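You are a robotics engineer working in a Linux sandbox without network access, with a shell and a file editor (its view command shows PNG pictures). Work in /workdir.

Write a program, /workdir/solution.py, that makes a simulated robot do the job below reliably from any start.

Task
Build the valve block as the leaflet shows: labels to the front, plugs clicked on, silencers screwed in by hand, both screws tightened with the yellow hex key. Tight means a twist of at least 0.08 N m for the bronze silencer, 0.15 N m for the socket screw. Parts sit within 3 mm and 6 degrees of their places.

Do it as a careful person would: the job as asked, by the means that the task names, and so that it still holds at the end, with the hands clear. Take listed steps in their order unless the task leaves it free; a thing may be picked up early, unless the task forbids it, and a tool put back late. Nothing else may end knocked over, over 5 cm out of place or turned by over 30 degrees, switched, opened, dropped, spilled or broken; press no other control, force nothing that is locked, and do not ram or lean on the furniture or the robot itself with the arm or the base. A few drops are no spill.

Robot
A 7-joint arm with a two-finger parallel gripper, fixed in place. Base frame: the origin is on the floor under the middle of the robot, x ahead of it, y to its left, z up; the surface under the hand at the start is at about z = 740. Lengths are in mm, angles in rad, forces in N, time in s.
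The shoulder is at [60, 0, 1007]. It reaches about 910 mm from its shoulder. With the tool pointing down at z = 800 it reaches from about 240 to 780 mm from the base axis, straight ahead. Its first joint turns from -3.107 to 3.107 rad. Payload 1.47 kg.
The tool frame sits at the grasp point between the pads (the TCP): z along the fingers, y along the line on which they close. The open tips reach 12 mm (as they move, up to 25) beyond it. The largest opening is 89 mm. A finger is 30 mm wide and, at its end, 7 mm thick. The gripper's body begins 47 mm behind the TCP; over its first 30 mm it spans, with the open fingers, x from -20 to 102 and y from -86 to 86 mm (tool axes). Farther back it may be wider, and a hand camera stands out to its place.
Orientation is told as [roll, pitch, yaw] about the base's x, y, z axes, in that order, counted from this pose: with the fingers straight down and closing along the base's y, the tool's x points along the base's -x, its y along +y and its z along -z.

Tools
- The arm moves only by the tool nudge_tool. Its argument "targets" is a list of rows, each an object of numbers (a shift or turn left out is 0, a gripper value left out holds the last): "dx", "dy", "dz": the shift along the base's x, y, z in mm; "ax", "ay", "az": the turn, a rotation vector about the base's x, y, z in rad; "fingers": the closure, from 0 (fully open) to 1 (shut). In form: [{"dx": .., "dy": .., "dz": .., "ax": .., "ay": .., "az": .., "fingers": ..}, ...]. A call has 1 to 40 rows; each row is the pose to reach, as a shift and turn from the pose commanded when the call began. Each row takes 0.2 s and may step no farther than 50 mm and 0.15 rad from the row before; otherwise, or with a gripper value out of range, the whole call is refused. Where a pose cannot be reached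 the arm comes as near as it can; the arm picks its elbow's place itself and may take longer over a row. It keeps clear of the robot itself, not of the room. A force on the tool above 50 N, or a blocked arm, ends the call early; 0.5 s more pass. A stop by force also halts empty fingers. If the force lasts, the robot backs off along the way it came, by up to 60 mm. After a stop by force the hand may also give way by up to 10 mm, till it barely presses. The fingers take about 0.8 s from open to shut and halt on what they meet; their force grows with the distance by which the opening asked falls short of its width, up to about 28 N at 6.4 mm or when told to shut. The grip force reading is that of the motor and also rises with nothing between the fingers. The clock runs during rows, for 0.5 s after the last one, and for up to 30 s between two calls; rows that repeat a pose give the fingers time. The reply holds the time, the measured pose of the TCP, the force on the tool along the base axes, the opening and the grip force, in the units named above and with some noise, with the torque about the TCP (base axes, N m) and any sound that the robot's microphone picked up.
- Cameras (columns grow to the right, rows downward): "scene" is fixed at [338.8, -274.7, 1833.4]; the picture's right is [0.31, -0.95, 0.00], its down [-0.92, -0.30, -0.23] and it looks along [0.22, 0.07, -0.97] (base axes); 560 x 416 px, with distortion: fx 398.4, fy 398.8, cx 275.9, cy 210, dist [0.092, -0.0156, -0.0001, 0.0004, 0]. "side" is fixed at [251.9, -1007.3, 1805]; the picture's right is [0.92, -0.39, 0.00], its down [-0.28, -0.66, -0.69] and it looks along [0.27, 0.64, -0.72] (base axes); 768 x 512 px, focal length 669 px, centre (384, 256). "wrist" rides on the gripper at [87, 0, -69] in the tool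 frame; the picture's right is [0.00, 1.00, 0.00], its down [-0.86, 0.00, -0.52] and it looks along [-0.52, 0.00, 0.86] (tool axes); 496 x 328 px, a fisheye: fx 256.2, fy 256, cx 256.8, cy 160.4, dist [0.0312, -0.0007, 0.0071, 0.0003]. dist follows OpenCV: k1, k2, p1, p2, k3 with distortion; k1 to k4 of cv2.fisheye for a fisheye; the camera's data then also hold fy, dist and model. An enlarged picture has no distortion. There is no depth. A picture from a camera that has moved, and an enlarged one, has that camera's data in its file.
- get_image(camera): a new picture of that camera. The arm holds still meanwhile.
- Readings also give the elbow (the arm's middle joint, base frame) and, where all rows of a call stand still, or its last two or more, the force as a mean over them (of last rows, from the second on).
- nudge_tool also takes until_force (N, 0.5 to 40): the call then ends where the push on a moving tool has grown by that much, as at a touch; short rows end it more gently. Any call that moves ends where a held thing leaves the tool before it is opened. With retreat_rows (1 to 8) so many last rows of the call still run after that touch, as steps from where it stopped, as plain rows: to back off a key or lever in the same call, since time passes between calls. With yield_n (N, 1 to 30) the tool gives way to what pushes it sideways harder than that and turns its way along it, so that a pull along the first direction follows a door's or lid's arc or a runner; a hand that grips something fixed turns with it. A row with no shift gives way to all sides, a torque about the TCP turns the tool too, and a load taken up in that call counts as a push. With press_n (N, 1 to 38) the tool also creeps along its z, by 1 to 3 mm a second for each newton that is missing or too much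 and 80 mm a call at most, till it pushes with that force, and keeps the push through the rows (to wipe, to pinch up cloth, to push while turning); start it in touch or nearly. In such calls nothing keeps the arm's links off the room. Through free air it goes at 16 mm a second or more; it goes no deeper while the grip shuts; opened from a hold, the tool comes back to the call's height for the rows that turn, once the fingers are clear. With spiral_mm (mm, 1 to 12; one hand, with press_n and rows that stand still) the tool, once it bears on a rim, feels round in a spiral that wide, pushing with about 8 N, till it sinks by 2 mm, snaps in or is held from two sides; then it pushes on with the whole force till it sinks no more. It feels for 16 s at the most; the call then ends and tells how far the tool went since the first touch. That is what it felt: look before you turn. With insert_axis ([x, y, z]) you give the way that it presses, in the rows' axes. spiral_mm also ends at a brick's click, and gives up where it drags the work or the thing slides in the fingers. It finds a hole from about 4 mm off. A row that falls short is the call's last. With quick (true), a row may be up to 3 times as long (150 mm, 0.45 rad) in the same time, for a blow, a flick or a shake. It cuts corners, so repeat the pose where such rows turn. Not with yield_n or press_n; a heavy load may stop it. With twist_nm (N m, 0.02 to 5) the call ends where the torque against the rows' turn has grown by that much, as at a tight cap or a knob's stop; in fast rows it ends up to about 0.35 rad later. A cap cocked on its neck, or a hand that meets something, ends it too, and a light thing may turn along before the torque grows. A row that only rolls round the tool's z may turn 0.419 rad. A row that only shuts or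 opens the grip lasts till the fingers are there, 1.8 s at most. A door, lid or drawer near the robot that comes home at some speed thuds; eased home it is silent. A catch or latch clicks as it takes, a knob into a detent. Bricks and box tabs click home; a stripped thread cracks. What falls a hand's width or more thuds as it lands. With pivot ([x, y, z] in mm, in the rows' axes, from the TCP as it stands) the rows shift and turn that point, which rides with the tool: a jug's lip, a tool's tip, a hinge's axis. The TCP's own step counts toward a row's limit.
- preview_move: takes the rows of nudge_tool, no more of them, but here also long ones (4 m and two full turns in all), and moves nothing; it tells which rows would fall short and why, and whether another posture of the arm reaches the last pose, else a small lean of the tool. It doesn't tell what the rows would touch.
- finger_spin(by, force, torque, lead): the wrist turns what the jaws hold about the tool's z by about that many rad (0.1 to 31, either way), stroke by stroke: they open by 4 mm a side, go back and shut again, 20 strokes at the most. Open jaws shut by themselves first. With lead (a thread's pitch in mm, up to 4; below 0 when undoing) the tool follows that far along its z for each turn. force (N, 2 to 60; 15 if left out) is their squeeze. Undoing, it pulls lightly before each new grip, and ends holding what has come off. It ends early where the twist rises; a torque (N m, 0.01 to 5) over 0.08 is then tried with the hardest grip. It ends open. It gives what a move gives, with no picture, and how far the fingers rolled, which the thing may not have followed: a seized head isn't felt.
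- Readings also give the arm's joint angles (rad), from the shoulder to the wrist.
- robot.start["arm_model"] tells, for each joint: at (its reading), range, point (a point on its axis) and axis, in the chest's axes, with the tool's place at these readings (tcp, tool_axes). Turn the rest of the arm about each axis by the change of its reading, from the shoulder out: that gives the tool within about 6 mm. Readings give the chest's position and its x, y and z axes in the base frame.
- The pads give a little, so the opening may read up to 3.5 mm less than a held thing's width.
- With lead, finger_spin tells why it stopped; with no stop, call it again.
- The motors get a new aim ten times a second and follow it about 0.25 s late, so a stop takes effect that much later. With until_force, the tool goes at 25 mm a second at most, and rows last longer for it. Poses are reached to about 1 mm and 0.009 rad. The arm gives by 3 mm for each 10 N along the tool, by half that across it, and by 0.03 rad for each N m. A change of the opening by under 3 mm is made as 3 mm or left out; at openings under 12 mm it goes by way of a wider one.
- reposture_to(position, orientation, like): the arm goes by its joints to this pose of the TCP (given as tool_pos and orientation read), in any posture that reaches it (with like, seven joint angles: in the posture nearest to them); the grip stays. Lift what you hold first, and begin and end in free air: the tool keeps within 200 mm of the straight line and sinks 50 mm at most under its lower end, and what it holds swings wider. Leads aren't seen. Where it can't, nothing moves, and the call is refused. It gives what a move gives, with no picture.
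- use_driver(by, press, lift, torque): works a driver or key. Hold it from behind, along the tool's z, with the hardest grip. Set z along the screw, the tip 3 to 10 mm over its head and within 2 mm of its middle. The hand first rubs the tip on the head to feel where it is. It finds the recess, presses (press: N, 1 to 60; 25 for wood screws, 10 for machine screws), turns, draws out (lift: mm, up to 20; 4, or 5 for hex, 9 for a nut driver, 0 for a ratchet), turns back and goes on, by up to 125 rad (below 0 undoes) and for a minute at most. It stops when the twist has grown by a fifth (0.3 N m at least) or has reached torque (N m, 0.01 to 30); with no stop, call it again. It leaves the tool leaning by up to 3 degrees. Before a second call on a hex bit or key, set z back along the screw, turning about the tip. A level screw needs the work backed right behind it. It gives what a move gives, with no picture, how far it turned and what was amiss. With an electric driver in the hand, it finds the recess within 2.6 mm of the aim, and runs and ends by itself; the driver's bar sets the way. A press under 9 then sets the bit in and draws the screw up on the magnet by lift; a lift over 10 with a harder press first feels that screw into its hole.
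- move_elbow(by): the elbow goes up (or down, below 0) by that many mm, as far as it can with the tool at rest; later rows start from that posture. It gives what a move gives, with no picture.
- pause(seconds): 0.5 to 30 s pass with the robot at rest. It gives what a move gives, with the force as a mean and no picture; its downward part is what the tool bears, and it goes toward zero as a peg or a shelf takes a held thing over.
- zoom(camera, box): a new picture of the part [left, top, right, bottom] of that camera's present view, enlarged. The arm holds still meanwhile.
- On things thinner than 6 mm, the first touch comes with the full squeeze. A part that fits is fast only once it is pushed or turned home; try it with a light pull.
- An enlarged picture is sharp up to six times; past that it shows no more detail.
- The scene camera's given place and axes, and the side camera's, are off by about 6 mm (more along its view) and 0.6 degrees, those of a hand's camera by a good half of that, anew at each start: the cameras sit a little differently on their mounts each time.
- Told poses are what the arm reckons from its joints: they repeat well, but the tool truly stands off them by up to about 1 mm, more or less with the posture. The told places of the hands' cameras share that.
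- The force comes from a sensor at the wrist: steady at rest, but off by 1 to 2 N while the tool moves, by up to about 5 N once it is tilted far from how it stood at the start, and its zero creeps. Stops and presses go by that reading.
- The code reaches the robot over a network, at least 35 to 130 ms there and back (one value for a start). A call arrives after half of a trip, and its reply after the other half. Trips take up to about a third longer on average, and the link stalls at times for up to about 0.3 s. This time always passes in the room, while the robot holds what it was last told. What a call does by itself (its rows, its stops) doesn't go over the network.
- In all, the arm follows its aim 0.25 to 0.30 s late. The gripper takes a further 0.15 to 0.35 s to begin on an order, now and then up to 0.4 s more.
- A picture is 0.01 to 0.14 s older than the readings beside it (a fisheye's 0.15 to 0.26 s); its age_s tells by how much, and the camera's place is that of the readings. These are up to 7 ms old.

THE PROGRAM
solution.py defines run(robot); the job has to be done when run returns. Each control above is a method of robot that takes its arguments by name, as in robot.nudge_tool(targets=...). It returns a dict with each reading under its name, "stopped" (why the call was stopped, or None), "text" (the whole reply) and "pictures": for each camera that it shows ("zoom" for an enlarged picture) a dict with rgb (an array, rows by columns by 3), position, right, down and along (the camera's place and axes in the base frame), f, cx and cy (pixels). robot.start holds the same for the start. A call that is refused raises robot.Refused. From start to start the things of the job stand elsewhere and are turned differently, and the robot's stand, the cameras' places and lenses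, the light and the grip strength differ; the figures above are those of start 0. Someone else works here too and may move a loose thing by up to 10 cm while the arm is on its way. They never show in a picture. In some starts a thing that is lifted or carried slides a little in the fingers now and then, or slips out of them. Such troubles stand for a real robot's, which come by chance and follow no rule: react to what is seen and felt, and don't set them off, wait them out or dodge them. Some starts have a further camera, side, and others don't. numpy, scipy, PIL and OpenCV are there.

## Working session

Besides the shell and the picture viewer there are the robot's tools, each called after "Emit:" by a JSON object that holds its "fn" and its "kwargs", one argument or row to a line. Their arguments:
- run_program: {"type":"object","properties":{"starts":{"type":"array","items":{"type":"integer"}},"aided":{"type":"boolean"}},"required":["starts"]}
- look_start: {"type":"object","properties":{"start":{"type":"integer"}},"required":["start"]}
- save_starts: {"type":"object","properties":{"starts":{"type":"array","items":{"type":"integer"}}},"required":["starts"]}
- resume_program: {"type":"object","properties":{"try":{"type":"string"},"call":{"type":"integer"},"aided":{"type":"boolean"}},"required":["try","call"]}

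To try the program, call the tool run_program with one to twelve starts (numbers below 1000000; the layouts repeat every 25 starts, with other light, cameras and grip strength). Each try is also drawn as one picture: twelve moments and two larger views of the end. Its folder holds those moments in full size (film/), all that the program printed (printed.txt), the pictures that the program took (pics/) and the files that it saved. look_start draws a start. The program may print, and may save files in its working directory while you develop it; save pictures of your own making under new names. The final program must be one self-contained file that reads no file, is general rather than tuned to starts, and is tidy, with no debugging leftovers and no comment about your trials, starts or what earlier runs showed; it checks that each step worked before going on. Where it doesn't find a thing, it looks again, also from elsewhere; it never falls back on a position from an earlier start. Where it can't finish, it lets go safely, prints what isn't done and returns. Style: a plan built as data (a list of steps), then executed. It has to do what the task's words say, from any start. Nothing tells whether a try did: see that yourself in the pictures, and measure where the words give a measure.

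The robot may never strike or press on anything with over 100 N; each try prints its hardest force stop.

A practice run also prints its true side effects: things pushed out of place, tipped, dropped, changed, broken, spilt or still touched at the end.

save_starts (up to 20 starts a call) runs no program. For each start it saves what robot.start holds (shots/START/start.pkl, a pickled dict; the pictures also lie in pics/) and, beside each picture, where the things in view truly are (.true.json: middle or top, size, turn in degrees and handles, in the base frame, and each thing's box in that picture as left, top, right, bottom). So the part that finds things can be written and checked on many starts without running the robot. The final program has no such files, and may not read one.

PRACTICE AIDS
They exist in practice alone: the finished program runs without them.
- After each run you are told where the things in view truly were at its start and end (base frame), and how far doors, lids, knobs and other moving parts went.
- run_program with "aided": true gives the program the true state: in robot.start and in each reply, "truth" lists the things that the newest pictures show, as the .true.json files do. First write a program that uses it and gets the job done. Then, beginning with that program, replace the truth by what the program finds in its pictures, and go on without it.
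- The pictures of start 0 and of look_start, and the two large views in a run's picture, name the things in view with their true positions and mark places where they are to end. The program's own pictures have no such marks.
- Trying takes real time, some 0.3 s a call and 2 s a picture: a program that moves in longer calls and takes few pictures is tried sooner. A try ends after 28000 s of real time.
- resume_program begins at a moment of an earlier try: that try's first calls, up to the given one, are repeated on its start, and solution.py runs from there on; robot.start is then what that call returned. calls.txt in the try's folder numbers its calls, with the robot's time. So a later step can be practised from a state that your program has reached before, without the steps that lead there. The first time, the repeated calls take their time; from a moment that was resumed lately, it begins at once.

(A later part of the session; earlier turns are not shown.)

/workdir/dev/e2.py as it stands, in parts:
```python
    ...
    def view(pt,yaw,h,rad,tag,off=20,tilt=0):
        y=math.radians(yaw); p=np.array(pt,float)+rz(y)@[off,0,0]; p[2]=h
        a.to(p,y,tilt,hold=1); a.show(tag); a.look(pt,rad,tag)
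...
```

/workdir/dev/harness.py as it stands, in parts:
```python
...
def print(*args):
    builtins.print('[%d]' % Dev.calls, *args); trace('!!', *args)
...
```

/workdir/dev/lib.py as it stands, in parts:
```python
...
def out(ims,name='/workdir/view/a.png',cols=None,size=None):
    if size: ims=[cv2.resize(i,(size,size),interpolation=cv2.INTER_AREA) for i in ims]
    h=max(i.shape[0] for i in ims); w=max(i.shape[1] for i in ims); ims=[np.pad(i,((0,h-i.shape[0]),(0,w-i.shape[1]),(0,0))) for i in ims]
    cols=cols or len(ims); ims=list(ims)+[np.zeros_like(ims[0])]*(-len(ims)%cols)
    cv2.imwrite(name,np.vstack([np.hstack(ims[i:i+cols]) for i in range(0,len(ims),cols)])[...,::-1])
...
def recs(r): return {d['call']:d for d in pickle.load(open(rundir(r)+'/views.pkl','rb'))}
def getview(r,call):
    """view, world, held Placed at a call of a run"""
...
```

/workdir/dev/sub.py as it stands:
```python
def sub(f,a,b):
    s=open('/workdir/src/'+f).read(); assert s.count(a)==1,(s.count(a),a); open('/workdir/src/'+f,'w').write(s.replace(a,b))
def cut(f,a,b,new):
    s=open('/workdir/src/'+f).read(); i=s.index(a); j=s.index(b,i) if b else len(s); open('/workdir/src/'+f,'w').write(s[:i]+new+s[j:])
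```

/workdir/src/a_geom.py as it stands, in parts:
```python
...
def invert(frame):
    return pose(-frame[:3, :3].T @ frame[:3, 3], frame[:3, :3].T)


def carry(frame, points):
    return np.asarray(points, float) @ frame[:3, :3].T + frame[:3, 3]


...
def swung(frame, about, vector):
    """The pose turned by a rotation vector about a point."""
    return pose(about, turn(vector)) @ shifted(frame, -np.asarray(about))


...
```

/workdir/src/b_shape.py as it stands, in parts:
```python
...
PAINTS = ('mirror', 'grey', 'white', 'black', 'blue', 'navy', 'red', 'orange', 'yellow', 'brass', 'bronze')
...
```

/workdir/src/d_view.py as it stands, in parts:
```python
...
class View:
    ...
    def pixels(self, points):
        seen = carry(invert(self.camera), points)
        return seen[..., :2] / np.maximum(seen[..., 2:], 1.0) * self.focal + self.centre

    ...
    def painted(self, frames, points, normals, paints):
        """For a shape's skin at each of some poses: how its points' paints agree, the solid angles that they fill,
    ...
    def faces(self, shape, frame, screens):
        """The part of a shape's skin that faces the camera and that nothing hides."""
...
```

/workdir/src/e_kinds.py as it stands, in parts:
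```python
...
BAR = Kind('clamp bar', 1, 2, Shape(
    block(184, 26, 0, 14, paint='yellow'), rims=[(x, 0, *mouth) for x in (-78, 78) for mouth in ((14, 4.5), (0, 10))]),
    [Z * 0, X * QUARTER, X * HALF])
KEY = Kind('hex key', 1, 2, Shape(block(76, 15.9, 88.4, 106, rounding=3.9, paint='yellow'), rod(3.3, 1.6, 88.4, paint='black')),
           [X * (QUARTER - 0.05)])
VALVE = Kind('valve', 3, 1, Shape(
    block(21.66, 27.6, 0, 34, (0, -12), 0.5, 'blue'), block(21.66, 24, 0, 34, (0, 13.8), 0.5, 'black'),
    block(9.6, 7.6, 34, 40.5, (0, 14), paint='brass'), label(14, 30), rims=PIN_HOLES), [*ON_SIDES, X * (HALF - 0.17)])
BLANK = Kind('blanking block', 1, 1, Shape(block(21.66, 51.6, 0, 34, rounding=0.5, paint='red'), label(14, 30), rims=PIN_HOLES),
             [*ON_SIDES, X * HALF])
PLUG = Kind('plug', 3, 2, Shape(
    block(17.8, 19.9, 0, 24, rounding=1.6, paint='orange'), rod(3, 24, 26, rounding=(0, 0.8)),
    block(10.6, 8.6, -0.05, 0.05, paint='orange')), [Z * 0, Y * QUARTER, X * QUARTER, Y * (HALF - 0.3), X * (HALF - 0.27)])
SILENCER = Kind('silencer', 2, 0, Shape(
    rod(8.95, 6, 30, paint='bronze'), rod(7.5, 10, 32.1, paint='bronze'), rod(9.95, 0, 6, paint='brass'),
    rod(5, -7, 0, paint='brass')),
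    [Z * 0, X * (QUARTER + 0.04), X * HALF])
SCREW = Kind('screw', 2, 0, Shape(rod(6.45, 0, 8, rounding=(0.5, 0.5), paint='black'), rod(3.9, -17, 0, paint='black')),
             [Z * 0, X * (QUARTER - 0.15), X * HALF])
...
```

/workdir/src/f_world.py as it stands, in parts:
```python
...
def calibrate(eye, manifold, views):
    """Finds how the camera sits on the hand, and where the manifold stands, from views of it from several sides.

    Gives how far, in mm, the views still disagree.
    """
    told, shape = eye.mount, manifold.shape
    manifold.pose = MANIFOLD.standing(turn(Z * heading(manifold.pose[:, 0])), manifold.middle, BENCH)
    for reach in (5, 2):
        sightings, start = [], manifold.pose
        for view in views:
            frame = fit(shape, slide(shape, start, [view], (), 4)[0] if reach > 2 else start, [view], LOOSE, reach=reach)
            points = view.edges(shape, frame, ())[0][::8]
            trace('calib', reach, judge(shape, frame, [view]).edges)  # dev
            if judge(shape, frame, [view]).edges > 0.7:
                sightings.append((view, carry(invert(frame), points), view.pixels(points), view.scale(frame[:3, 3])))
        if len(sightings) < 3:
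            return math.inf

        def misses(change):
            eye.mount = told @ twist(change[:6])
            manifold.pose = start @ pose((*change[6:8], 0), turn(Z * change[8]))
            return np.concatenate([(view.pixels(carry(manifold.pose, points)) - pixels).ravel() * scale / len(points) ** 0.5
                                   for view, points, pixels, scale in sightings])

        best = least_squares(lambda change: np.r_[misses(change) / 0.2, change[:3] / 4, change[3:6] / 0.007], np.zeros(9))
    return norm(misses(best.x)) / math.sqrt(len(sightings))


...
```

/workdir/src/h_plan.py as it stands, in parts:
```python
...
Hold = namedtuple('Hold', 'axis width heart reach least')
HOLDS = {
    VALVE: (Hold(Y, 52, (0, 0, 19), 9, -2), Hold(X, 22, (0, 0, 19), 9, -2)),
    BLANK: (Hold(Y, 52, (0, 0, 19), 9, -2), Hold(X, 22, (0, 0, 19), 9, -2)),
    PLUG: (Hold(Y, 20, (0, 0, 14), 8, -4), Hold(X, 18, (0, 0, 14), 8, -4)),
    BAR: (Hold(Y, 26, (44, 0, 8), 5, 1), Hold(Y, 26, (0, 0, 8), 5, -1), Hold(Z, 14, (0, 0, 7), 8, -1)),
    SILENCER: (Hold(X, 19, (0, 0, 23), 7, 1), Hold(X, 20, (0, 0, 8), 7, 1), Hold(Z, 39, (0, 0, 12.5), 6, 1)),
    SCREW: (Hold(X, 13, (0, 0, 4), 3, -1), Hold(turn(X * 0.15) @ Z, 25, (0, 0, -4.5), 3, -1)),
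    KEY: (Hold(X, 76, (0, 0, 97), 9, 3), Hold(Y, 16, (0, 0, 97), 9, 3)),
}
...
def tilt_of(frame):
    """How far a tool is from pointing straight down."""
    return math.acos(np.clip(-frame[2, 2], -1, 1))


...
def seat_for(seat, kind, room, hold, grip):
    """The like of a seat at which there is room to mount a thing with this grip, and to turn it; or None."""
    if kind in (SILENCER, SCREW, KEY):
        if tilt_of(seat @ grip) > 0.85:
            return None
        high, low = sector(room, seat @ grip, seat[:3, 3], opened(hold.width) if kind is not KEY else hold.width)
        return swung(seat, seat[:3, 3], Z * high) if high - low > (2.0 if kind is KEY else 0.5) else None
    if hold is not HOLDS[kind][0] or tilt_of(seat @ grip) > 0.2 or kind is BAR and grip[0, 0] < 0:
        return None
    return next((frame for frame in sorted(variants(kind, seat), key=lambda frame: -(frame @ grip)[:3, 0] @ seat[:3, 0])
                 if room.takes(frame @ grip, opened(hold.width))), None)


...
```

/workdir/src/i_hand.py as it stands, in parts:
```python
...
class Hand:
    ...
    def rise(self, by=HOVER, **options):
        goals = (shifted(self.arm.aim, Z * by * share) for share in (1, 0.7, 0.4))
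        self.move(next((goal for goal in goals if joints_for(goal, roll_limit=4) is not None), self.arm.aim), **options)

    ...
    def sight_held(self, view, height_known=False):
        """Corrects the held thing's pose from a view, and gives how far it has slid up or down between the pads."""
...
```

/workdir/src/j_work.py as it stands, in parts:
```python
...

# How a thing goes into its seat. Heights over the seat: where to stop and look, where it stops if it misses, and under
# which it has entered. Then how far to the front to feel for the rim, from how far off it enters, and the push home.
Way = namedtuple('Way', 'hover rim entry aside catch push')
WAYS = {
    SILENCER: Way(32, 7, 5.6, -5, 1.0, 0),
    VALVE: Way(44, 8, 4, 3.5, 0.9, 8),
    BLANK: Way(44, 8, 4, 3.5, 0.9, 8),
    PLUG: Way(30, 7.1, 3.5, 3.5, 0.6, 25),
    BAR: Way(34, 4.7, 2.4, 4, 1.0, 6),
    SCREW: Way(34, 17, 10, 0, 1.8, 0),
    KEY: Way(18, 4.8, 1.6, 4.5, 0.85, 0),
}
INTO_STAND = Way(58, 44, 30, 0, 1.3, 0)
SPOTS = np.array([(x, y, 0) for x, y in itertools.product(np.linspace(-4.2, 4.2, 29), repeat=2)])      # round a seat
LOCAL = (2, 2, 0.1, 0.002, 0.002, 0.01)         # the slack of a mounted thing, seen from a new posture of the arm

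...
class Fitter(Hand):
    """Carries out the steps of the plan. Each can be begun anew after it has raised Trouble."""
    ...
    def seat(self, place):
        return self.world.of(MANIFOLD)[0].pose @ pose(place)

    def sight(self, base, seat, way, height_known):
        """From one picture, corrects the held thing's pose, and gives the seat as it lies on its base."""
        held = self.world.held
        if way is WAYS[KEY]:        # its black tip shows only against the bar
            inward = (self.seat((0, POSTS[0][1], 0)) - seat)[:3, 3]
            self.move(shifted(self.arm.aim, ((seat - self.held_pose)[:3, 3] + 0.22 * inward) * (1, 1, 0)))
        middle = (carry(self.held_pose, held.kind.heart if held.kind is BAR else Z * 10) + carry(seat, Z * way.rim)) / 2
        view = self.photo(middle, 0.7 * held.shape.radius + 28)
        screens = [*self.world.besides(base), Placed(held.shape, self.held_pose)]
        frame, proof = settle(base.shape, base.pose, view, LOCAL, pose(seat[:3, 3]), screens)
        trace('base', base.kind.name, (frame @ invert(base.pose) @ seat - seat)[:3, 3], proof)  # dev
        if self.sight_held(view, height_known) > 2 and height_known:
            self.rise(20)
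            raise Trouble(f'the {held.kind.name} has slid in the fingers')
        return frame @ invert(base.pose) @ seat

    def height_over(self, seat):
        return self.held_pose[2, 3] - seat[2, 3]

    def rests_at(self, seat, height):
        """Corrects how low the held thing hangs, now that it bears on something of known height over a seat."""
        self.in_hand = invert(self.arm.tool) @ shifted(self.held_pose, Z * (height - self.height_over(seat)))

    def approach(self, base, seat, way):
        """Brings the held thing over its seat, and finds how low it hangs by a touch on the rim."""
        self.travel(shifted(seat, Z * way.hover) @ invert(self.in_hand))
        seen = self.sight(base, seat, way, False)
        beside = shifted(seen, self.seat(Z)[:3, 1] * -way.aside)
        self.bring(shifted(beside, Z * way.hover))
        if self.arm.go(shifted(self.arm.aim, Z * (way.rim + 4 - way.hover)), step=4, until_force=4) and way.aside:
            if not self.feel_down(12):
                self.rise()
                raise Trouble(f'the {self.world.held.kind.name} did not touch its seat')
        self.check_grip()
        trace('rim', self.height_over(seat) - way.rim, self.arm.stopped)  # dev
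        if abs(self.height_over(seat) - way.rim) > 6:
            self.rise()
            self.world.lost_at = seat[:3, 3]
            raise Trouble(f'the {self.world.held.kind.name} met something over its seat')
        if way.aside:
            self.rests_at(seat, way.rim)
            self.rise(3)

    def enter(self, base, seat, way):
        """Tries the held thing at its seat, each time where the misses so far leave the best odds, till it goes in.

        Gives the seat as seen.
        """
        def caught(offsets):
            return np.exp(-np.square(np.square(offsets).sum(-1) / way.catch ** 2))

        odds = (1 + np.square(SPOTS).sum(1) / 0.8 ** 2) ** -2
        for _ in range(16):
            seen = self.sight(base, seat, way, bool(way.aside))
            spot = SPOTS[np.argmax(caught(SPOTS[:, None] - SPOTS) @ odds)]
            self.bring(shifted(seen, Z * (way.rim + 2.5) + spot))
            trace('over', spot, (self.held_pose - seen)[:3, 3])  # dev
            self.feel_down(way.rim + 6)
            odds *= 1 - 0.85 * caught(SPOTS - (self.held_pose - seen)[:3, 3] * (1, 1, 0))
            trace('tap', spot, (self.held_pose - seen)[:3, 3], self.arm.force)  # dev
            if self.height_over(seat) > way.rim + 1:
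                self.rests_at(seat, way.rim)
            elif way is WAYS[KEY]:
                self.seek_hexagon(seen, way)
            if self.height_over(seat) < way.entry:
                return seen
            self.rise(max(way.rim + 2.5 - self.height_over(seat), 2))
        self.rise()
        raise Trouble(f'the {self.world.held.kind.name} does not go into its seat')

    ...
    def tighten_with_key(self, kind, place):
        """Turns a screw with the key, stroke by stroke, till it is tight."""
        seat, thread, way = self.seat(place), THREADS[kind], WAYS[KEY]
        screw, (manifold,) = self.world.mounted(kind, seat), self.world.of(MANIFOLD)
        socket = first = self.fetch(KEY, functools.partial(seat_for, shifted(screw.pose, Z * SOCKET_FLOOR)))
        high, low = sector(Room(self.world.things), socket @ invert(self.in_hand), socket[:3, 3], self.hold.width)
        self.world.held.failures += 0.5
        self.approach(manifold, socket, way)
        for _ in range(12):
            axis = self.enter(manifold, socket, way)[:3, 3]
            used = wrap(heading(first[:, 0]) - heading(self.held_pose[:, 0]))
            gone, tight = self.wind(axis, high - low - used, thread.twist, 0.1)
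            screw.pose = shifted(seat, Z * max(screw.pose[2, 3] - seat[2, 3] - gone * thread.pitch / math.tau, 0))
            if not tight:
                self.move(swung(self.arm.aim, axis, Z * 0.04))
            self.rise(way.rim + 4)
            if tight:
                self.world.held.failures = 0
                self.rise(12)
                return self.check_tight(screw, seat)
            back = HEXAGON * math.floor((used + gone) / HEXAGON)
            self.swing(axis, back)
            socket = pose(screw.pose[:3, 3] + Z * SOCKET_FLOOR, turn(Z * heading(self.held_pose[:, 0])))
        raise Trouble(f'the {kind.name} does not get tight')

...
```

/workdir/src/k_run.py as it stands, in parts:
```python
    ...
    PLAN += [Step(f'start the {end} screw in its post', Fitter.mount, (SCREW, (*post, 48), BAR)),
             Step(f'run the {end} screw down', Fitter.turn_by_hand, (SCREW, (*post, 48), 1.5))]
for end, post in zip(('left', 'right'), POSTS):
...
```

```bash
cd /workdir && cat > /tmp/e8.py <<'EOF'
exec(open('/workdir/dev/sub.py').read())
sub('h_plan.py',"    VALVE: (Hold(Y, 52, (0, 0, 19), 9, -2), Hold(X, 22, (0, 0, 19), 9, -2)),\n    BLANK: (Hold(Y, 52, (0, 0, 19), 9, -2), Hold(X, 22, (0, 0, 19), 9, -2)),",
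 "    VALVE: (Hold(Y, 52, (0, 0, 19), 9, -2), Hold(X, 22, (0, 0, 19), 9, -2), Hold(Z, 34, (0, -14, 17), 9, -2)),\n    BLANK: (Hold(Y, 52, (0, 0, 19), 9, -2), Hold(X, 22, (0, 0, 19), 9, -2), Hold(Z, 34, (0, 0, 17), 9, -2)),")
sub('h_plan.py',"Hold(Y, 16, (0, 0, 97), 9, 3)),","Hold(Y, 16, (0, 0, 97), 9, 3), Hold(X, 7, (0, 0, 60), 4, 1)),")
sub('h_plan.py',"        if tilt_of(seat @ grip) > 0.85:","        if tilt_of(seat @ grip) > 0.85 or not any(hold is each for each in HOLDS[kind][:1 + (kind is KEY)]):")
# calibration in three passes
sub('f_world.py',"    for reach in (5, 2):","    for reach, needed in ((5, 2), (3, 2), (2, 3)):")
sub('f_world.py',"if len(sightings) < 3:","if len(sightings) < needed:")
# absolute lifts
sub('j_work.py','''    def rests_at(self''','''    def lift(self, seat, height):
        """Raises the held thing straight up to a height over a seat."""
        self.rise(max(seat[2, 3] + height - (self.arm.aim @ self.in_hand)[2, 3], 1))

    def rests_at(self''')
sub('j_work.py',"""            self.rests_at(seat, way.rim)
            self.rise(3)
""","""            self.rests_at(seat, way.rim)
            self.lift(seat, way.rim + way.clear)
""")
sub('j_work.py',"            self.rise(max(way.rim + 2.5 - self.height_over(seat), 2))\n","            self.lift(seat, way.rim + way.clear)\n")
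sub('j_work.py',"            self.rise(way.rim + 4)\n","            self.lift(socket, way.rim + way.clear)\n")
cut('j_work.py',"# How a thing goes into its seat.","SPOTS =",'''# How a thing goes into its seat. Heights over the seat: where to stop and look, where it stops if it misses, and under
# which it has entered. Then how far over the rim it is held between tries, how far to the front to feel for the rim,
# from how far off it enters, and the push home.
Way = namedtuple('Way', 'hover rim entry clear aside catch push')
WAYS = {
    SILENCER: Way(32, 7, 5.6, 3, -5, 1.0, 0),
    VALVE: Way(44, 8, 4, 3, 3.5, 0.9, 8),
    BLANK: Way(44, 8, 4, 3, 3.5, 0.9, 8),
    PLUG: Way(30, 7.1, 3.5, 3, 3.5, 0.6, 25),
    BAR: Way(34, 4.7, 2.4, 3, 4, 1.0, 6),
    SCREW: Way(34, 17, 10, 3, 0, 1.8, 0),
    KEY: Way(18, 4.8, 1.6, 7, 4.5, 0.85, 0),
}
INTO_STAND = Way(58, 44, 30, 3, 0, 1.3, 0)
''')
# the key's tip
sub('j_work.py',"+ 0.22 * inward)","+ 0.3 * inward)")
sub('j_work.py',"""        if self.sight_held(view, height_known) > 2 and""","""        if held.kind is KEY:
            self.find_tip(view)
        if self.sight_held(view, height_known) > 2 and""")
sub('j_work.py','''    def height_over(self''','''    def find_tip(self, view):
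        """Swings the held key's pose about the pads, if its tip is not where a view shows the black shaft to end."""
        frame, angles = view.tool @ self.in_hand, np.linspace(-0.35, 0.35, 141)
        tries = [swung(frame, carry(frame, self.hold.heart), view.tool[:3, 1] * angle) for angle in angles]
        points, normals, paints = view.faces(KEY.shape, frame, ())
        shaft = paints == PAINTS.index('black')
        best = view.painted(tries, points[shaft], normals[shaft], paints[shaft])[2].argmax()
        trace('tip', angles[best], shaft.sum())  # dev
        if shaft.any() and abs(angles[best]) > 0.04:
            self.in_hand = invert(view.tool) @ tries[best]

    def height_over(self''')
sub('k_run.py',"(SCREW, (*post, 48), 1.5)","(SCREW, (*post, 48), 1.0)")
EOF
python3 /tmp/e8.py; cat > dev/k2.py <<'EOF'
exec(open('/workdir/dev/lib.py').read())
import types
def trace(*a): res.append('%.3f'%a[1])
for r in sys.argv[1:]:
    R=recs(r); res=[]
    for c in sorted(R):
        if R[c]['held'] and R[c]['held'][0]=='hex key':
            v,W,held=getview(r,c)
            h=types.SimpleNamespace(world=W,in_hand=invert(v.tool)@held.pose,hold=HOLDS[KEY][0])
            res.append('| %d'%c); Fitter.find_tip(h,v)
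    print(r,' '.join(res))
EOF
python3 dev/k2.py 025_start103 025_start109 024_start10 022_start1 022_start2
```

```text
025_start103 | 543 -0.025 | 550 -0.035 | 561 -0.060 | 570 -0.160 | 579 -0.145 | 592 -0.125 | 601 -0.215 | 606 0.070 | 613 -0.100 | 624 0.065 | 637 0.025 | 646 0.055 | 655 0.085 | 664 0.110 | 675 0.110 | 684 0.060 | 693 0.140 | 702 0.145 | 711 0.100 | 720 0.155 | 731 0.155 | 735 0.185
025_start109 | 555 -0.105 | 562 -0.135 | 572 -0.090 | 578 -0.115 | 586 -0.105 | 600 -0.160 | 620 0.090 | 624 -0.080 | 631 -0.095 | 645 0.100 | 649 -0.095 | 655 -0.140 | 686 -0.090 | 733 -0.115 | 761 0.120 | 764 0.000 | 768 0.040
024_start10 | 555 -0.035 | 562 -0.075 | 571 -0.105 | 583 -0.085 | 594 -0.070 | 623 0.120 | 627 -0.085 | 634 -0.125 | 646 -0.095 | 689 -0.080 | 698 -0.075 | 709 -0.240 | 716 -0.210 | 725 -0.195 | 736 0.005 | 745 0.010 | 749 0.095 | 756 0.090 | 764 0.120 | 772 0.065 | 780 0.070 | 788 0.070 | 796 0.075 | 800 0.015 | 805 0.005 | 810 -0.025 | 815 0.110 | 819 0.005 | 824 -0.015 | 829 0.070 | 834 0.005
022_start1 | 570 0.120 | 576 -0.060 | 586 0.085 | 594 0.080 | 614 0.085 | 760 0.095 | 763 0.105 | 769 0.025 | 815 0.090 | 936 0.045 | 995 0.095 | 998 -0.015 | 1002 0.040
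022_start2 | 551 0.110 | 557 -0.085 | 569 0.075 | 757 0.130 | 760 -0.085 | 766 -0.085 | 783 -0.205 | 878 0.095 | 918 0.095 | 921 -0.030 | 925 0.045
```

```bash
cd /workdir && cat > dev/k3.py <<'EOF'
exec(open('/workdir/dev/lib.py').read())
ims=[]
for r,c in [('025_start103',570),('025_start103',624),('025_start109',562),('025_start109',686),('024_start10',634),('025_start109',768)]:
    v,W,held=getview(r,c); u=v.pixels(carry(held.pose,Z*20)).astype(int); x0,y0=np.clip(u-(60,90),0,496-200)
    b=((v.paints[PAINTS.index('black')]+1)*127).astype(np.uint8)
    ims+=[np.hstack([cv2.resize(a[y0:y0+200,x0:x0+120],None,fx=1,fy=1) for a in (v.rgb,np.dstack([b]*3))])]
    z=np.arange(50,-21,-4); px=v.pixels(carry(held.pose,np.outer(z,Z))).round().astype(int).clip(0,495)
    print(r,c,' '.join('%d'%v.rgb[y,x].max() for x,y in px))
out(ims,cols=6)
EOF
python3 dev/k3.py
```

```text
025_start103 570 44 40 47 47 50 50 56 54 58 61 60 55 56 104 215 209 199 196
025_start103 624 39 43 40 41 44 40 42 40 43 45 40 50 47 46 58 60 55 56
025_start109 562 30 28 27 30 29 26 27 32 29 29 33 31 32 32 150 189 190 184
025_start109 686 30 34 35 36 38 35 39 40 38 37 38 43 40 43 190 225 225 226
024_start10 634 34 37 36 45 54 51 56 60 58 57 61 65 63 63 239 255 251 252
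025_start109 768 35 38 38 40 40 41 44 45 48 49 50 51 49 54 36 20 130 155
```

View /workdir/view/a.png

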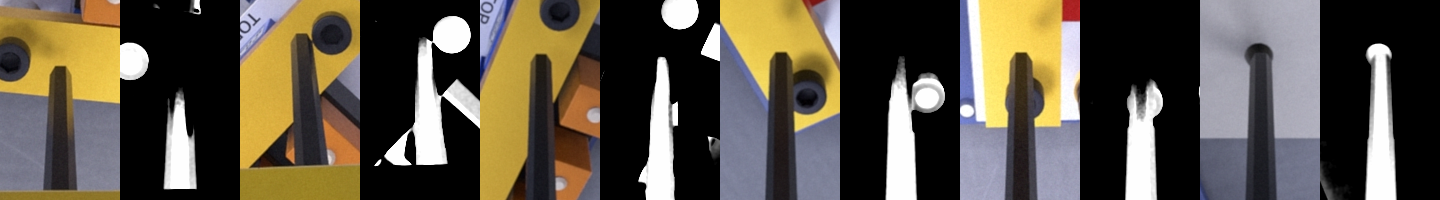

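```bash
cd /workdir && wc -l src/*.py && cat src/j_work.py
```

```text
    76 src/a_geom.py
   156 src/b_shape.py
    63 src/c_kin.py
   272 src/d_view.py
    84 src/e_kinds.py
   208 src/f_world.py
    66 src/g_arm.py
   283 src/h_plan.py
   251 src/i_hand.py
   388 src/j_work.py
    41 src/k_run.py
  1888 total
# ---------------------------------------------------------------- fitting the parts

# How a thing goes into its seat. Heights over the seat: where to stop and look, where it stops if it misses, and under
# which it has entered. Then how far over the rim it is held between tries, how far to the front to feel for the rim,
# from how far off it enters, and the push home.
Way = namedtuple('Way', 'hover rim entry clear aside catch push')
WAYS = {
    SILENCER: Way(32, 7, 5.6, 3, -5, 1.0, 0),
    VALVE: Way(44, 8, 4, 3, 3.5, 0.9, 8),
    BLANK: Way(44, 8, 4, 3, 3.5, 0.9, 8),
    PLUG: Way(30, 7.1, 3.5, 3, 3.5, 0.6, 25),
    BAR: Way(34, 4.7, 2.4, 3, 4, 1.0, 6),
    SCREW: Way(34, 17, 10, 3, 0, 1.8, 0),
    KEY: Way(18, 4.8, 1.6, 7, 4.5, 0.85, 0),
}
INTO_STAND = Way(58, 44, 30, 3, 0, 1.3, 0)
SPOTS = np.array([(x, y, 0) for x, y in itertools.product(np.linspace(-4.2, 4.2, 29), repeat=2)])      # round a seat
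LOCAL = (2, 2, 0.1, 0.002, 0.002, 0.01)         # the slack of a mounted thing, seen from a new posture of the arm

# A thread's pitch, how deep the fingers take its head, and the twist (N m) to which it is tightened.
Thread = namedtuple('Thread', 'pitch bite twist')
THREADS = {SILENCER: Thread(1.3, 8, 0.14), SCREW: Thread(1.25, 6.5, 0.26)}
SOCKET_FLOOR = 3.2      # over the underside of a screw's head
HEXAGON = math.pi / 3


class Fitter(Hand):
    """Carries out the steps of the plan. Each can be begun anew after it has raised Trouble."""

    def __init__(self, robot):
        super().__init__(robot)
        self.key_axes = None        # how the key was turned in its holder

    def seat(self, place):
        return self.world.of(MANIFOLD)[0].pose @ pose(place)

    def sight(self, base, seat, way, height_known):
        """From one picture, corrects the held thing's pose, and gives the seat as it lies on its base."""
        held = self.world.held
        if way is WAYS[KEY]:        # its black tip shows only against the bar
            inward = (self.seat((0, POSTS[0][1], 0)) - seat)[:3, 3]
            self.move(shifted(self.arm.aim, ((seat - self.held_pose)[:3, 3] + 0.3 * inward) * (1, 1, 0)))
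        middle = (carry(self.held_pose, held.kind.heart if held.kind is BAR else Z * 10) + carry(seat, Z * way.rim)) / 2
        view = self.photo(middle, 0.7 * held.shape.radius + 28)
        screens = [*self.world.besides(base), Placed(held.shape, self.held_pose)]
        frame, proof = settle(base.shape, base.pose, view, LOCAL, pose(seat[:3, 3]), screens)
        trace('base', base.kind.name, (frame @ invert(base.pose) @ seat - seat)[:3, 3], proof)  # dev
        if held.kind is KEY:
            self.find_tip(view)
        if self.sight_held(view, height_known) > 2 and height_known:
            self.rise(20)
            raise Trouble(f'the {held.kind.name} has slid in the fingers')
        return frame @ invert(base.pose) @ seat

    def find_tip(self, view):
        """Swings the held key's pose about the pads, if its tip is not where a view shows the black shaft to end."""
        frame, angles = view.tool @ self.in_hand, np.linspace(-0.35, 0.35, 141)
        tries = [swung(frame, carry(frame, self.hold.heart), view.tool[:3, 1] * angle) for angle in angles]
        points, normals, paints = view.faces(KEY.shape, frame, ())
        shaft = paints == PAINTS.index('black')
        best = view.painted(tries, points[shaft], normals[shaft], paints[shaft])[2].argmax()
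        trace('tip', angles[best], shaft.sum())  # dev
        if shaft.any() and abs(angles[best]) > 0.04:
            self.in_hand = invert(view.tool) @ tries[best]

    def height_over(self, seat):
        return self.held_pose[2, 3] - seat[2, 3]

    def lift(self, seat, height):
        """Raises the held thing straight up to a height over a seat."""
        self.rise(max(seat[2, 3] + height - (self.arm.aim @ self.in_hand)[2, 3], 1))

    def rests_at(self, seat, height):
        """Corrects how low the held thing hangs, now that it bears on something of known height over a seat."""
        self.in_hand = invert(self.arm.tool) @ shifted(self.held_pose, Z * (height - self.height_over(seat)))

    def approach(self, base, seat, way):
        """Brings the held thing over its seat, and finds how low it hangs by a touch on the rim."""
        self.travel(shifted(seat, Z * way.hover) @ invert(self.in_hand))
        seen = self.sight(base, seat, way, False)
        beside = shifted(seen, self.seat(Z)[:3, 1] * -way.aside)
        self.bring(shifted(beside, Z * way.hover))
        if self.arm.go(shifted(self.arm.aim, Z * (way.rim + 4 - way.hover)), step=4, until_force=4) and way.aside:
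            if not self.feel_down(12):
                self.rise()
                raise Trouble(f'the {self.world.held.kind.name} did not touch its seat')
        self.check_grip()
        trace('rim', self.height_over(seat) - way.rim, self.arm.stopped)  # dev
        if abs(self.height_over(seat) - way.rim) > 6:
            self.rise()
            self.world.lost_at = seat[:3, 3]
            raise Trouble(f'the {self.world.held.kind.name} met something over its seat')
        if way.aside:
            self.rests_at(seat, way.rim)
            self.lift(seat, way.rim + way.clear)

    def enter(self, base, seat, way):
        """Tries the held thing at its seat, each time where the misses so far leave the best odds, till it goes in.

        Gives the seat as seen.
        """
        def caught(offsets):
            return np.exp(-np.square(np.square(offsets).sum(-1) / way.catch ** 2))

        odds = (1 + np.square(SPOTS).sum(1) / 0.8 ** 2) ** -2
        for _ in range(16):
            seen = self.sight(base, seat, way, bool(way.aside))
            spot = SPOTS[np.argmax(caught(SPOTS[:, None] - SPOTS) @ odds)]
            self.bring(shifted(seen, Z * (way.rim + 2.5) + spot))
            trace('over', spot, (self.held_pose - seen)[:3, 3])  # dev
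            self.feel_down(way.rim + 6)
            odds *= 1 - 0.85 * caught(SPOTS - (self.held_pose - seen)[:3, 3] * (1, 1, 0))
            trace('tap', spot, (self.held_pose - seen)[:3, 3], self.arm.force)  # dev
            if self.height_over(seat) > way.rim + 1:
                self.rests_at(seat, way.rim)
            elif way is WAYS[KEY]:
                self.seek_hexagon(seen, way)
            if self.height_over(seat) < way.entry:
                return seen
            self.lift(seat, way.rim + way.clear)
        self.rise()
        raise Trouble(f'the {self.world.held.kind.name} does not go into its seat')

    def seek_hexagon(self, seat, way):
        """Turns the key, bearing lightly, till it drops into the socket or a sixth of a turn has gone by."""
        start = shifted(self.arm.aim, Z * -3)
        for angle in (0.37, 0.74, 1.11):
            if self.height_over(seat) < way.entry:
                return
            self.arm.go(swung(start, seat[:3, 3], Z * -angle), bend=0.1, twist_nm=0.15)
            if self.arm.force[2] < 2:
                self.feel_down(way.rim)
                start[2, 3] = self.arm.aim[2, 3] - 3

    def insert(self, holder, berth):
        """Sets the held thing into a berth of a holder."""
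        kind = self.world.held.kind
        way = INTO_STAND if kind is KEY else WAYS[kind]._replace(aside=0)
        self.approach(holder, berth, way)
        self.let_go(self.enter(holder, berth, way))

    def free_berth(self, kind, room, hold, grip):
        """An empty place in a holder that a thing can be set into with this grip, the key turned as it was; or None."""
        others = [thing for thing in self.world.things if not thing.kind.folds and thing.kind.count > 1]
        berths = [berth for berth in self.world.berths(kind) if all(norm((berth - thing.pose)[:3, 3]) > 15 for thing in others)]
        seats = [pose(berth[:3, 3], self.key_axes) for berth in berths] if kind is KEY else [
            each for berth in berths for each in variants(kind, berth)]
        seats.sort(key=lambda seat: norm(turn_of(invert(seat @ grip) @ self.arm.tool)))
        return next((seat for seat in seats if room.takes(seat @ grip, opened(hold.width), least=1.5)), None)

    def put_away(self):
        """Puts what the hand holds back into a holder, or else on a free spot of the bench."""
        kind, grip, room = self.world.held.kind, invert(self.in_hand), Room(self.world.things)
        berth = self.free_berth(kind, room, self.hold, grip)
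        if berth is not None:
            return self.insert(self.world.of(STAND if kind is KEY else TRAY)[0], berth)
        spots = free_spots(room, kind, self.arm.tool[:3, 3])
        for rest in (frame[:3, :3] for rest in kind.stations for frame in variants(kind, pose(axes=rest))):
            if abs(rest[2] @ self.hold.axis) < 0.05 and clears_bench(kind, self.hold, grip, rest):
                for goal in put_down(kind, self.hold, grip, rest, room, spots, self.arm.joints):
                    return self.set_down(goal)
        raise Trouble(f'there is no place to put the {kind.name} down')

    def fetch(self, kind, goal_for):
        """Ends with a thing of this kind in a grip for which `goal_for` finds a pose to take it to. Gives that pose."""
        def goal(hold, grip):
            return goal_for(kind, Room([thing for thing in self.world.things if thing.fixed or thing.kind is not kind]), hold, grip)

        def serves(hold, grip):
            return goal(hold, grip) is not None

        held = self.world.held
        if held and (held.kind is not kind or held.failures >= 1):
            self.put_away()
        for _ in range(6):
            if self.world.held:
                if serves(self.hold, invert(self.in_hand)):
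                    return goal(self.hold, invert(self.in_hand))
                self.put_away()
            thing, pick = self.choose(kind, serves)
            pick = self.home_in(thing, pick, serves)
            trace('pick', kind.name, pick.pose, pick.hold.width, pick.grip, pick.goal)  # dev
            if kind is KEY and self.key_axes is None:
                self.key_axes = turn(Z * heading(pick.pose[:, 0]))
            thing.failures = 0
            self.take(thing, pick)
            if pick.goal is not None:
                self.set_down(pick.goal)
        raise Trouble(f'no grip on the {kind.name} would serve')

    def twist_about(self, axis):
        """The twist with which the work holds back a clockwise turn."""
        return (self.arm.moment + np.cross((self.arm.tool[:3, 3] - axis) / 1000, self.arm.force))[2]

    def wind(self, axis, angle, goal, step):
        """Turns clockwise about an upright by an angle at most. Gives how far it went and whether the twist came."""
        arm, start, unloaded = self.arm, self.arm.aim, self.twist_about(axis)
        gone = wary = 0.0
        while gone < angle - 0.02:
            ahead = min(gone + 0.08, angle) if gone < wary else angle
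            angles = [*np.linspace(gone, ahead, math.ceil((ahead - gone) / step) + 1)[1:], ahead]
            arrived = arm.follow([swung(start, axis, Z * -each) for each in angles], twist_nm=0.07 if gone >= wary else 0.3)
            self.check_grip()
            midway = (gone + ahead) / 2
            gone = midway + wrap(heading(start[:, 1]) - heading(arm.aim[:, 1]) - midway)
            felt = self.twist_about(axis) - unloaded
            trace('wind', gone, felt, arm.force, arm.stopped)  # dev
            if felt > goal:
                arm.go(swung(arm.aim, axis, Z * 0.05))
                return gone, True
            if not arrived or felt > 0.05:
                wary = gone + 0.2
        return gone, False

    def swing(self, axis, angle):
        """Turns the hand, which is clear of the work, about an upright."""
        start = self.arm.aim
        rows = [swung(start, axis, Z * each) for each in np.linspace(0, angle, math.ceil(abs(angle) / 0.28) + 1)]
        if not self.arm.follow(rows[1:] + rows[-1:], quick=True):
            self.check_grip()
            raise Trouble(f'the hand did not turn: {self.arm.stopped}')

    def measure(self, thing, seat, slack, view=None):
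        """Where a picture shows a thing that should be on a seat, in the seat's frame; None if it is not there."""
        view = view or self.photo(carry(seat, thing.shape.middle), thing.shape.radius + 22)
        manifold, screens = self.world.of(MANIFOLD)[0], self.world.besides(thing)
        drift = fit(manifold.shape, manifold.pose, [view], LOCAL, pose(seat[:3, 3]), 2.5, self.world.besides(manifold)) @ invert(manifold.pose)
        frame, proof = settle(thing.shape, drift @ thing.pose, view, slack, screens=screens)
        trace('measured', thing.kind.name, (drift @ seat - seat)[:3, 3], twist_of(invert(drift @ seat) @ thing.kind.like(frame, seat)), proof)  # dev
        return invert(drift @ seat) @ thing.kind.like(frame, seat) if proof.paint > 0.6 and proof.edges > 0.5 else None

    def mount(self, kind, place, on):
        """Puts a part on its seat, pushes it home or starts its thread, and checks that it is there."""
        world, way, nominal = self.world, WAYS[kind], self.seat(place)
        if world.mounted(kind, nominal):
            return
        seat = self.fetch(kind, functools.partial(seat_for, nominal))
        base = min((thing for thing in world.of(on) if thing.fixed), key=lambda thing: norm((thing.pose - seat)[:3, 3]))
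        world.held.failures += 0.5
        self.arm.heard = []
        self.approach(base, seat, way)
        seen = self.enter(base, seat, way)
        if way.push:
            self.feel_down(way.push / 2 + 4, way.push, 0.8)
        height = self.height_over(seat)
        trace('home', height, self.arm.heard)  # dev
        if kind in THREADS:
            high, low = sector(Room(world.things), self.arm.aim, seen[:3, 3], opened(self.hold.width))
            self.move(shifted(self.arm.aim, Z * -1.2))
            height -= self.wind(seen[:3, 3], min(high - low, 3.0), THREADS[kind].twist, 0.14)[0] * THREADS[kind].pitch / math.tau
        thing = self.let_go(shifted(nominal, Z * height * (kind in THREADS)), 40)
        found = self.measure(thing, thing.pose, (1, 1, 0.5, 0.01, 0.01, 0.03))
        if found is None or kind.gap(found, np.eye(4)) > 2.8:
            world.things.remove(thing)
            world.lost_at = seat[:3, 3]
            raise Trouble(f'the {kind.name} is not on its seat')
        thing.fixed, thing.clicked = True, bool(self.arm.heard)

    def press_home(self, kind, place):
        """Presses on a plug with the shut fingers if it has not been heard to click."""
        seat = self.seat(place)
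        plug, top = self.world.mounted(kind, seat), kind.shape.hull[:, 2].max()
        if not plug.clicked:
            self.arm.heard = []
            self.travel(hand_down(carry(seat, Z * (top + tip_depth(0) + 8)), heading(seat[:, 0]) + HALF), 0)
            self.feel_down(30, 28, 1)
            self.rise()
            trace('pressed', self.arm.heard)  # dev
            found = self.measure(plug, seat, (0.5, 0.5, 1, 0.01, 0.01, 0.03))
            if not self.arm.heard and (found is None or found[2, 3] > 0.8):
                raise Trouble(f'the {kind.name} has not clicked on')

    def turn_by_hand(self, kind, place, proud):
        """Turns a threaded part with the fingers: till it is tight, or only till it stands `proud` mm over its seat."""
        seat, thread, hold = self.seat(place), THREADS[kind], HOLDS[kind][0]
        thing, opening = self.world.mounted(kind, seat), opened(hold.width)
        over = kind.shape.hull[:, 2].max() - thread.bite + tip_depth(hold.width)
        room = Room(self.world.besides(thing))
        high, low = sector(room, hand_down(seat[:3, 3] + Z * (over + proud), 0), seat[:3, 3], opening)
        for _ in range(4):
            self.travel(hand_down(thing.pose[:3, 3] + Z * (over + 25), high), opening)
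            view = self.photo(thing.middle, 40)
            found = self.measure(thing, seat, (0.3, 0.3, 3, 0.003, 0.003, 0.01), view)
            if found is None:
                thing.fixed = False
                raise Trouble(f'the {kind.name} is not in its thread')
            thing.pose = shifted(seat, Z * found[2, 3])
            if proud and found[2, 3] < proud + 0.8:
                return
            axis = settle(kind.shape, thing.pose, view, LOCAL, screens=self.world.besides(thing))[0][:3, 3]
            self.move(hand_down(axis + Z * over, high), step=5, until_force=5)
            to_go = (found[2, 3] - (proud or -2.5)) / thread.pitch * math.tau
            while to_go > 0.3:
                self.arm.grip(0)
                if abs(self.arm.opening - hold.width) > 3:
                    raise Trouble(f'the fingers missed the {kind.name}')
                gone, tight = self.wind(axis, min(high - low, to_go), thread.twist / 2 if proud else thread.twist, 0.14 if proud else 0.1)
                self.arm.grip(opening)
                to_go -= gone
                thing.pose = shifted(seat, Z * max(thing.pose[2, 3] - seat[2, 3] - gone * thread.pitch / math.tau, 0))
                if tight:
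                    self.rise(25)
                    return self.check_tight(thing, seat)
                if to_go > 0.3:
                    self.swing(axis, gone)
                    self.move(hand_down(np.r_[axis[:2], thing.pose[2, 3] + over], high))
            self.rise(25)
        raise Trouble(f'the {kind.name} does not run down')

    def check_tight(self, thing, seat):
        found = self.measure(thing, seat, (0.3, 0.3, 3, 0.003, 0.003, 0.01))
        if found is None or found[2, 3] > 1.8:
            raise Trouble(f'the {thing.kind.name} has stuck short of its seat')
        thing.pose = seat

    def tighten_with_key(self, kind, place):
        """Turns a screw with the key, stroke by stroke, till it is tight."""
        seat, thread, way = self.seat(place), THREADS[kind], WAYS[KEY]
        screw, (manifold,) = self.world.mounted(kind, seat), self.world.of(MANIFOLD)
        socket = first = self.fetch(KEY, functools.partial(seat_for, shifted(screw.pose, Z * SOCKET_FLOOR)))
        high, low = sector(Room(self.world.things), socket @ invert(self.in_hand), socket[:3, 3], self.hold.width)
        self.world.held.failures += 0.5
        self.approach(manifold, socket, way)
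        for _ in range(12):
            axis = self.enter(manifold, socket, way)[:3, 3]
            used = wrap(heading(first[:, 0]) - heading(self.held_pose[:, 0]))
            gone, tight = self.wind(axis, high - low - used, thread.twist, 0.1)
            screw.pose = shifted(seat, Z * max(screw.pose[2, 3] - seat[2, 3] - gone * thread.pitch / math.tau, 0))
            if not tight:
                self.move(swung(self.arm.aim, axis, Z * 0.04))
            self.lift(socket, way.rim + way.clear)
            if tight:
                self.world.held.failures = 0
                self.rise(12)
                return self.check_tight(screw, seat)
            back = HEXAGON * math.floor((used + gone) / HEXAGON)
            self.swing(axis, back)
            socket = pose(screw.pose[:3, 3] + Z * SOCKET_FLOOR, turn(Z * heading(self.held_pose[:, 0])))
        raise Trouble(f'the {kind.name} does not get tight')

    def return_key(self):
        """Puts the key back into its holder, turned as it was, and looks that it stands there."""
        world = self.world
        if not world.of(STAND) or world.lost_at is not None:
            self.search([STAND, KEY])
        if not world.of(STAND):
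            raise Trouble('the key holder is not to be seen')
        if not any(world.berthed(KEY, key.pose) for key in world.of(KEY)):
            berth = self.fetch(KEY, self.free_berth)
            self.insert(world.of(STAND)[0], berth)
        (key,) = world.of(KEY)
        world.examine(key, self.photo(key.middle, key.shape.radius + 22))
        if key not in world.things or not world.berthed(KEY, key.pose):
            world.lost_at = key.middle
            raise Trouble('the key is not in its holder')

    def inspect(self):
        """Looks at the parts on top of the finished block from both ends, and leaves the hand clear of it."""
        manifold = self.world.of(MANIFOLD)[0]
        for x, side in ((-55, HALF + 0.5), (55, -0.5)):
            view = self.look_at(carry(manifold.pose, (x, 0, 30)), 90, 200, heading(manifold.pose[:, 0]) + side)
            for thing in self.world.things:
                if thing.kind in (SILENCER, PLUG, BAR, SCREW) and carry(invert(manifold.pose), thing.middle)[0] * x >= -1:
                    found = self.measure(thing, thing.pose, (1.5, 1.5, 0.5, 0.01, 0.01, 0.03), view)
                    if found is None or thing.kind.gap(found, np.eye(4)) > 3:
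                        raise Trouble(f'a {thing.kind.name} is not on its seat')
        self.withdraw()

    def withdraw(self):
        self.travel(lookout(520, 0, math.copysign(QUARTER, -self.arm.tool[1, 0])))

    def leave(self):
        """Puts down what the hand holds, as well as can be, and takes the hand away."""
        for action in (self.put_away, self.lower_and_open, self.withdraw):
            try:
                if self.world.held or action == self.withdraw:
                    action()
            except (Trouble, self.arm.robot.Refused):
                pass

    def lower_and_open(self):
        spots = free_spots(Room(self.world.things), self.world.held.kind, self.arm.tool[:3, 3])
        if spots:
            self.travel(hand_down(spots[0] + Z * 160, QUARTER))
        self.feel_down(self.arm.aim[2, 3] - BENCH, 4, 4)
        self.let_go(self.held_pose)
```

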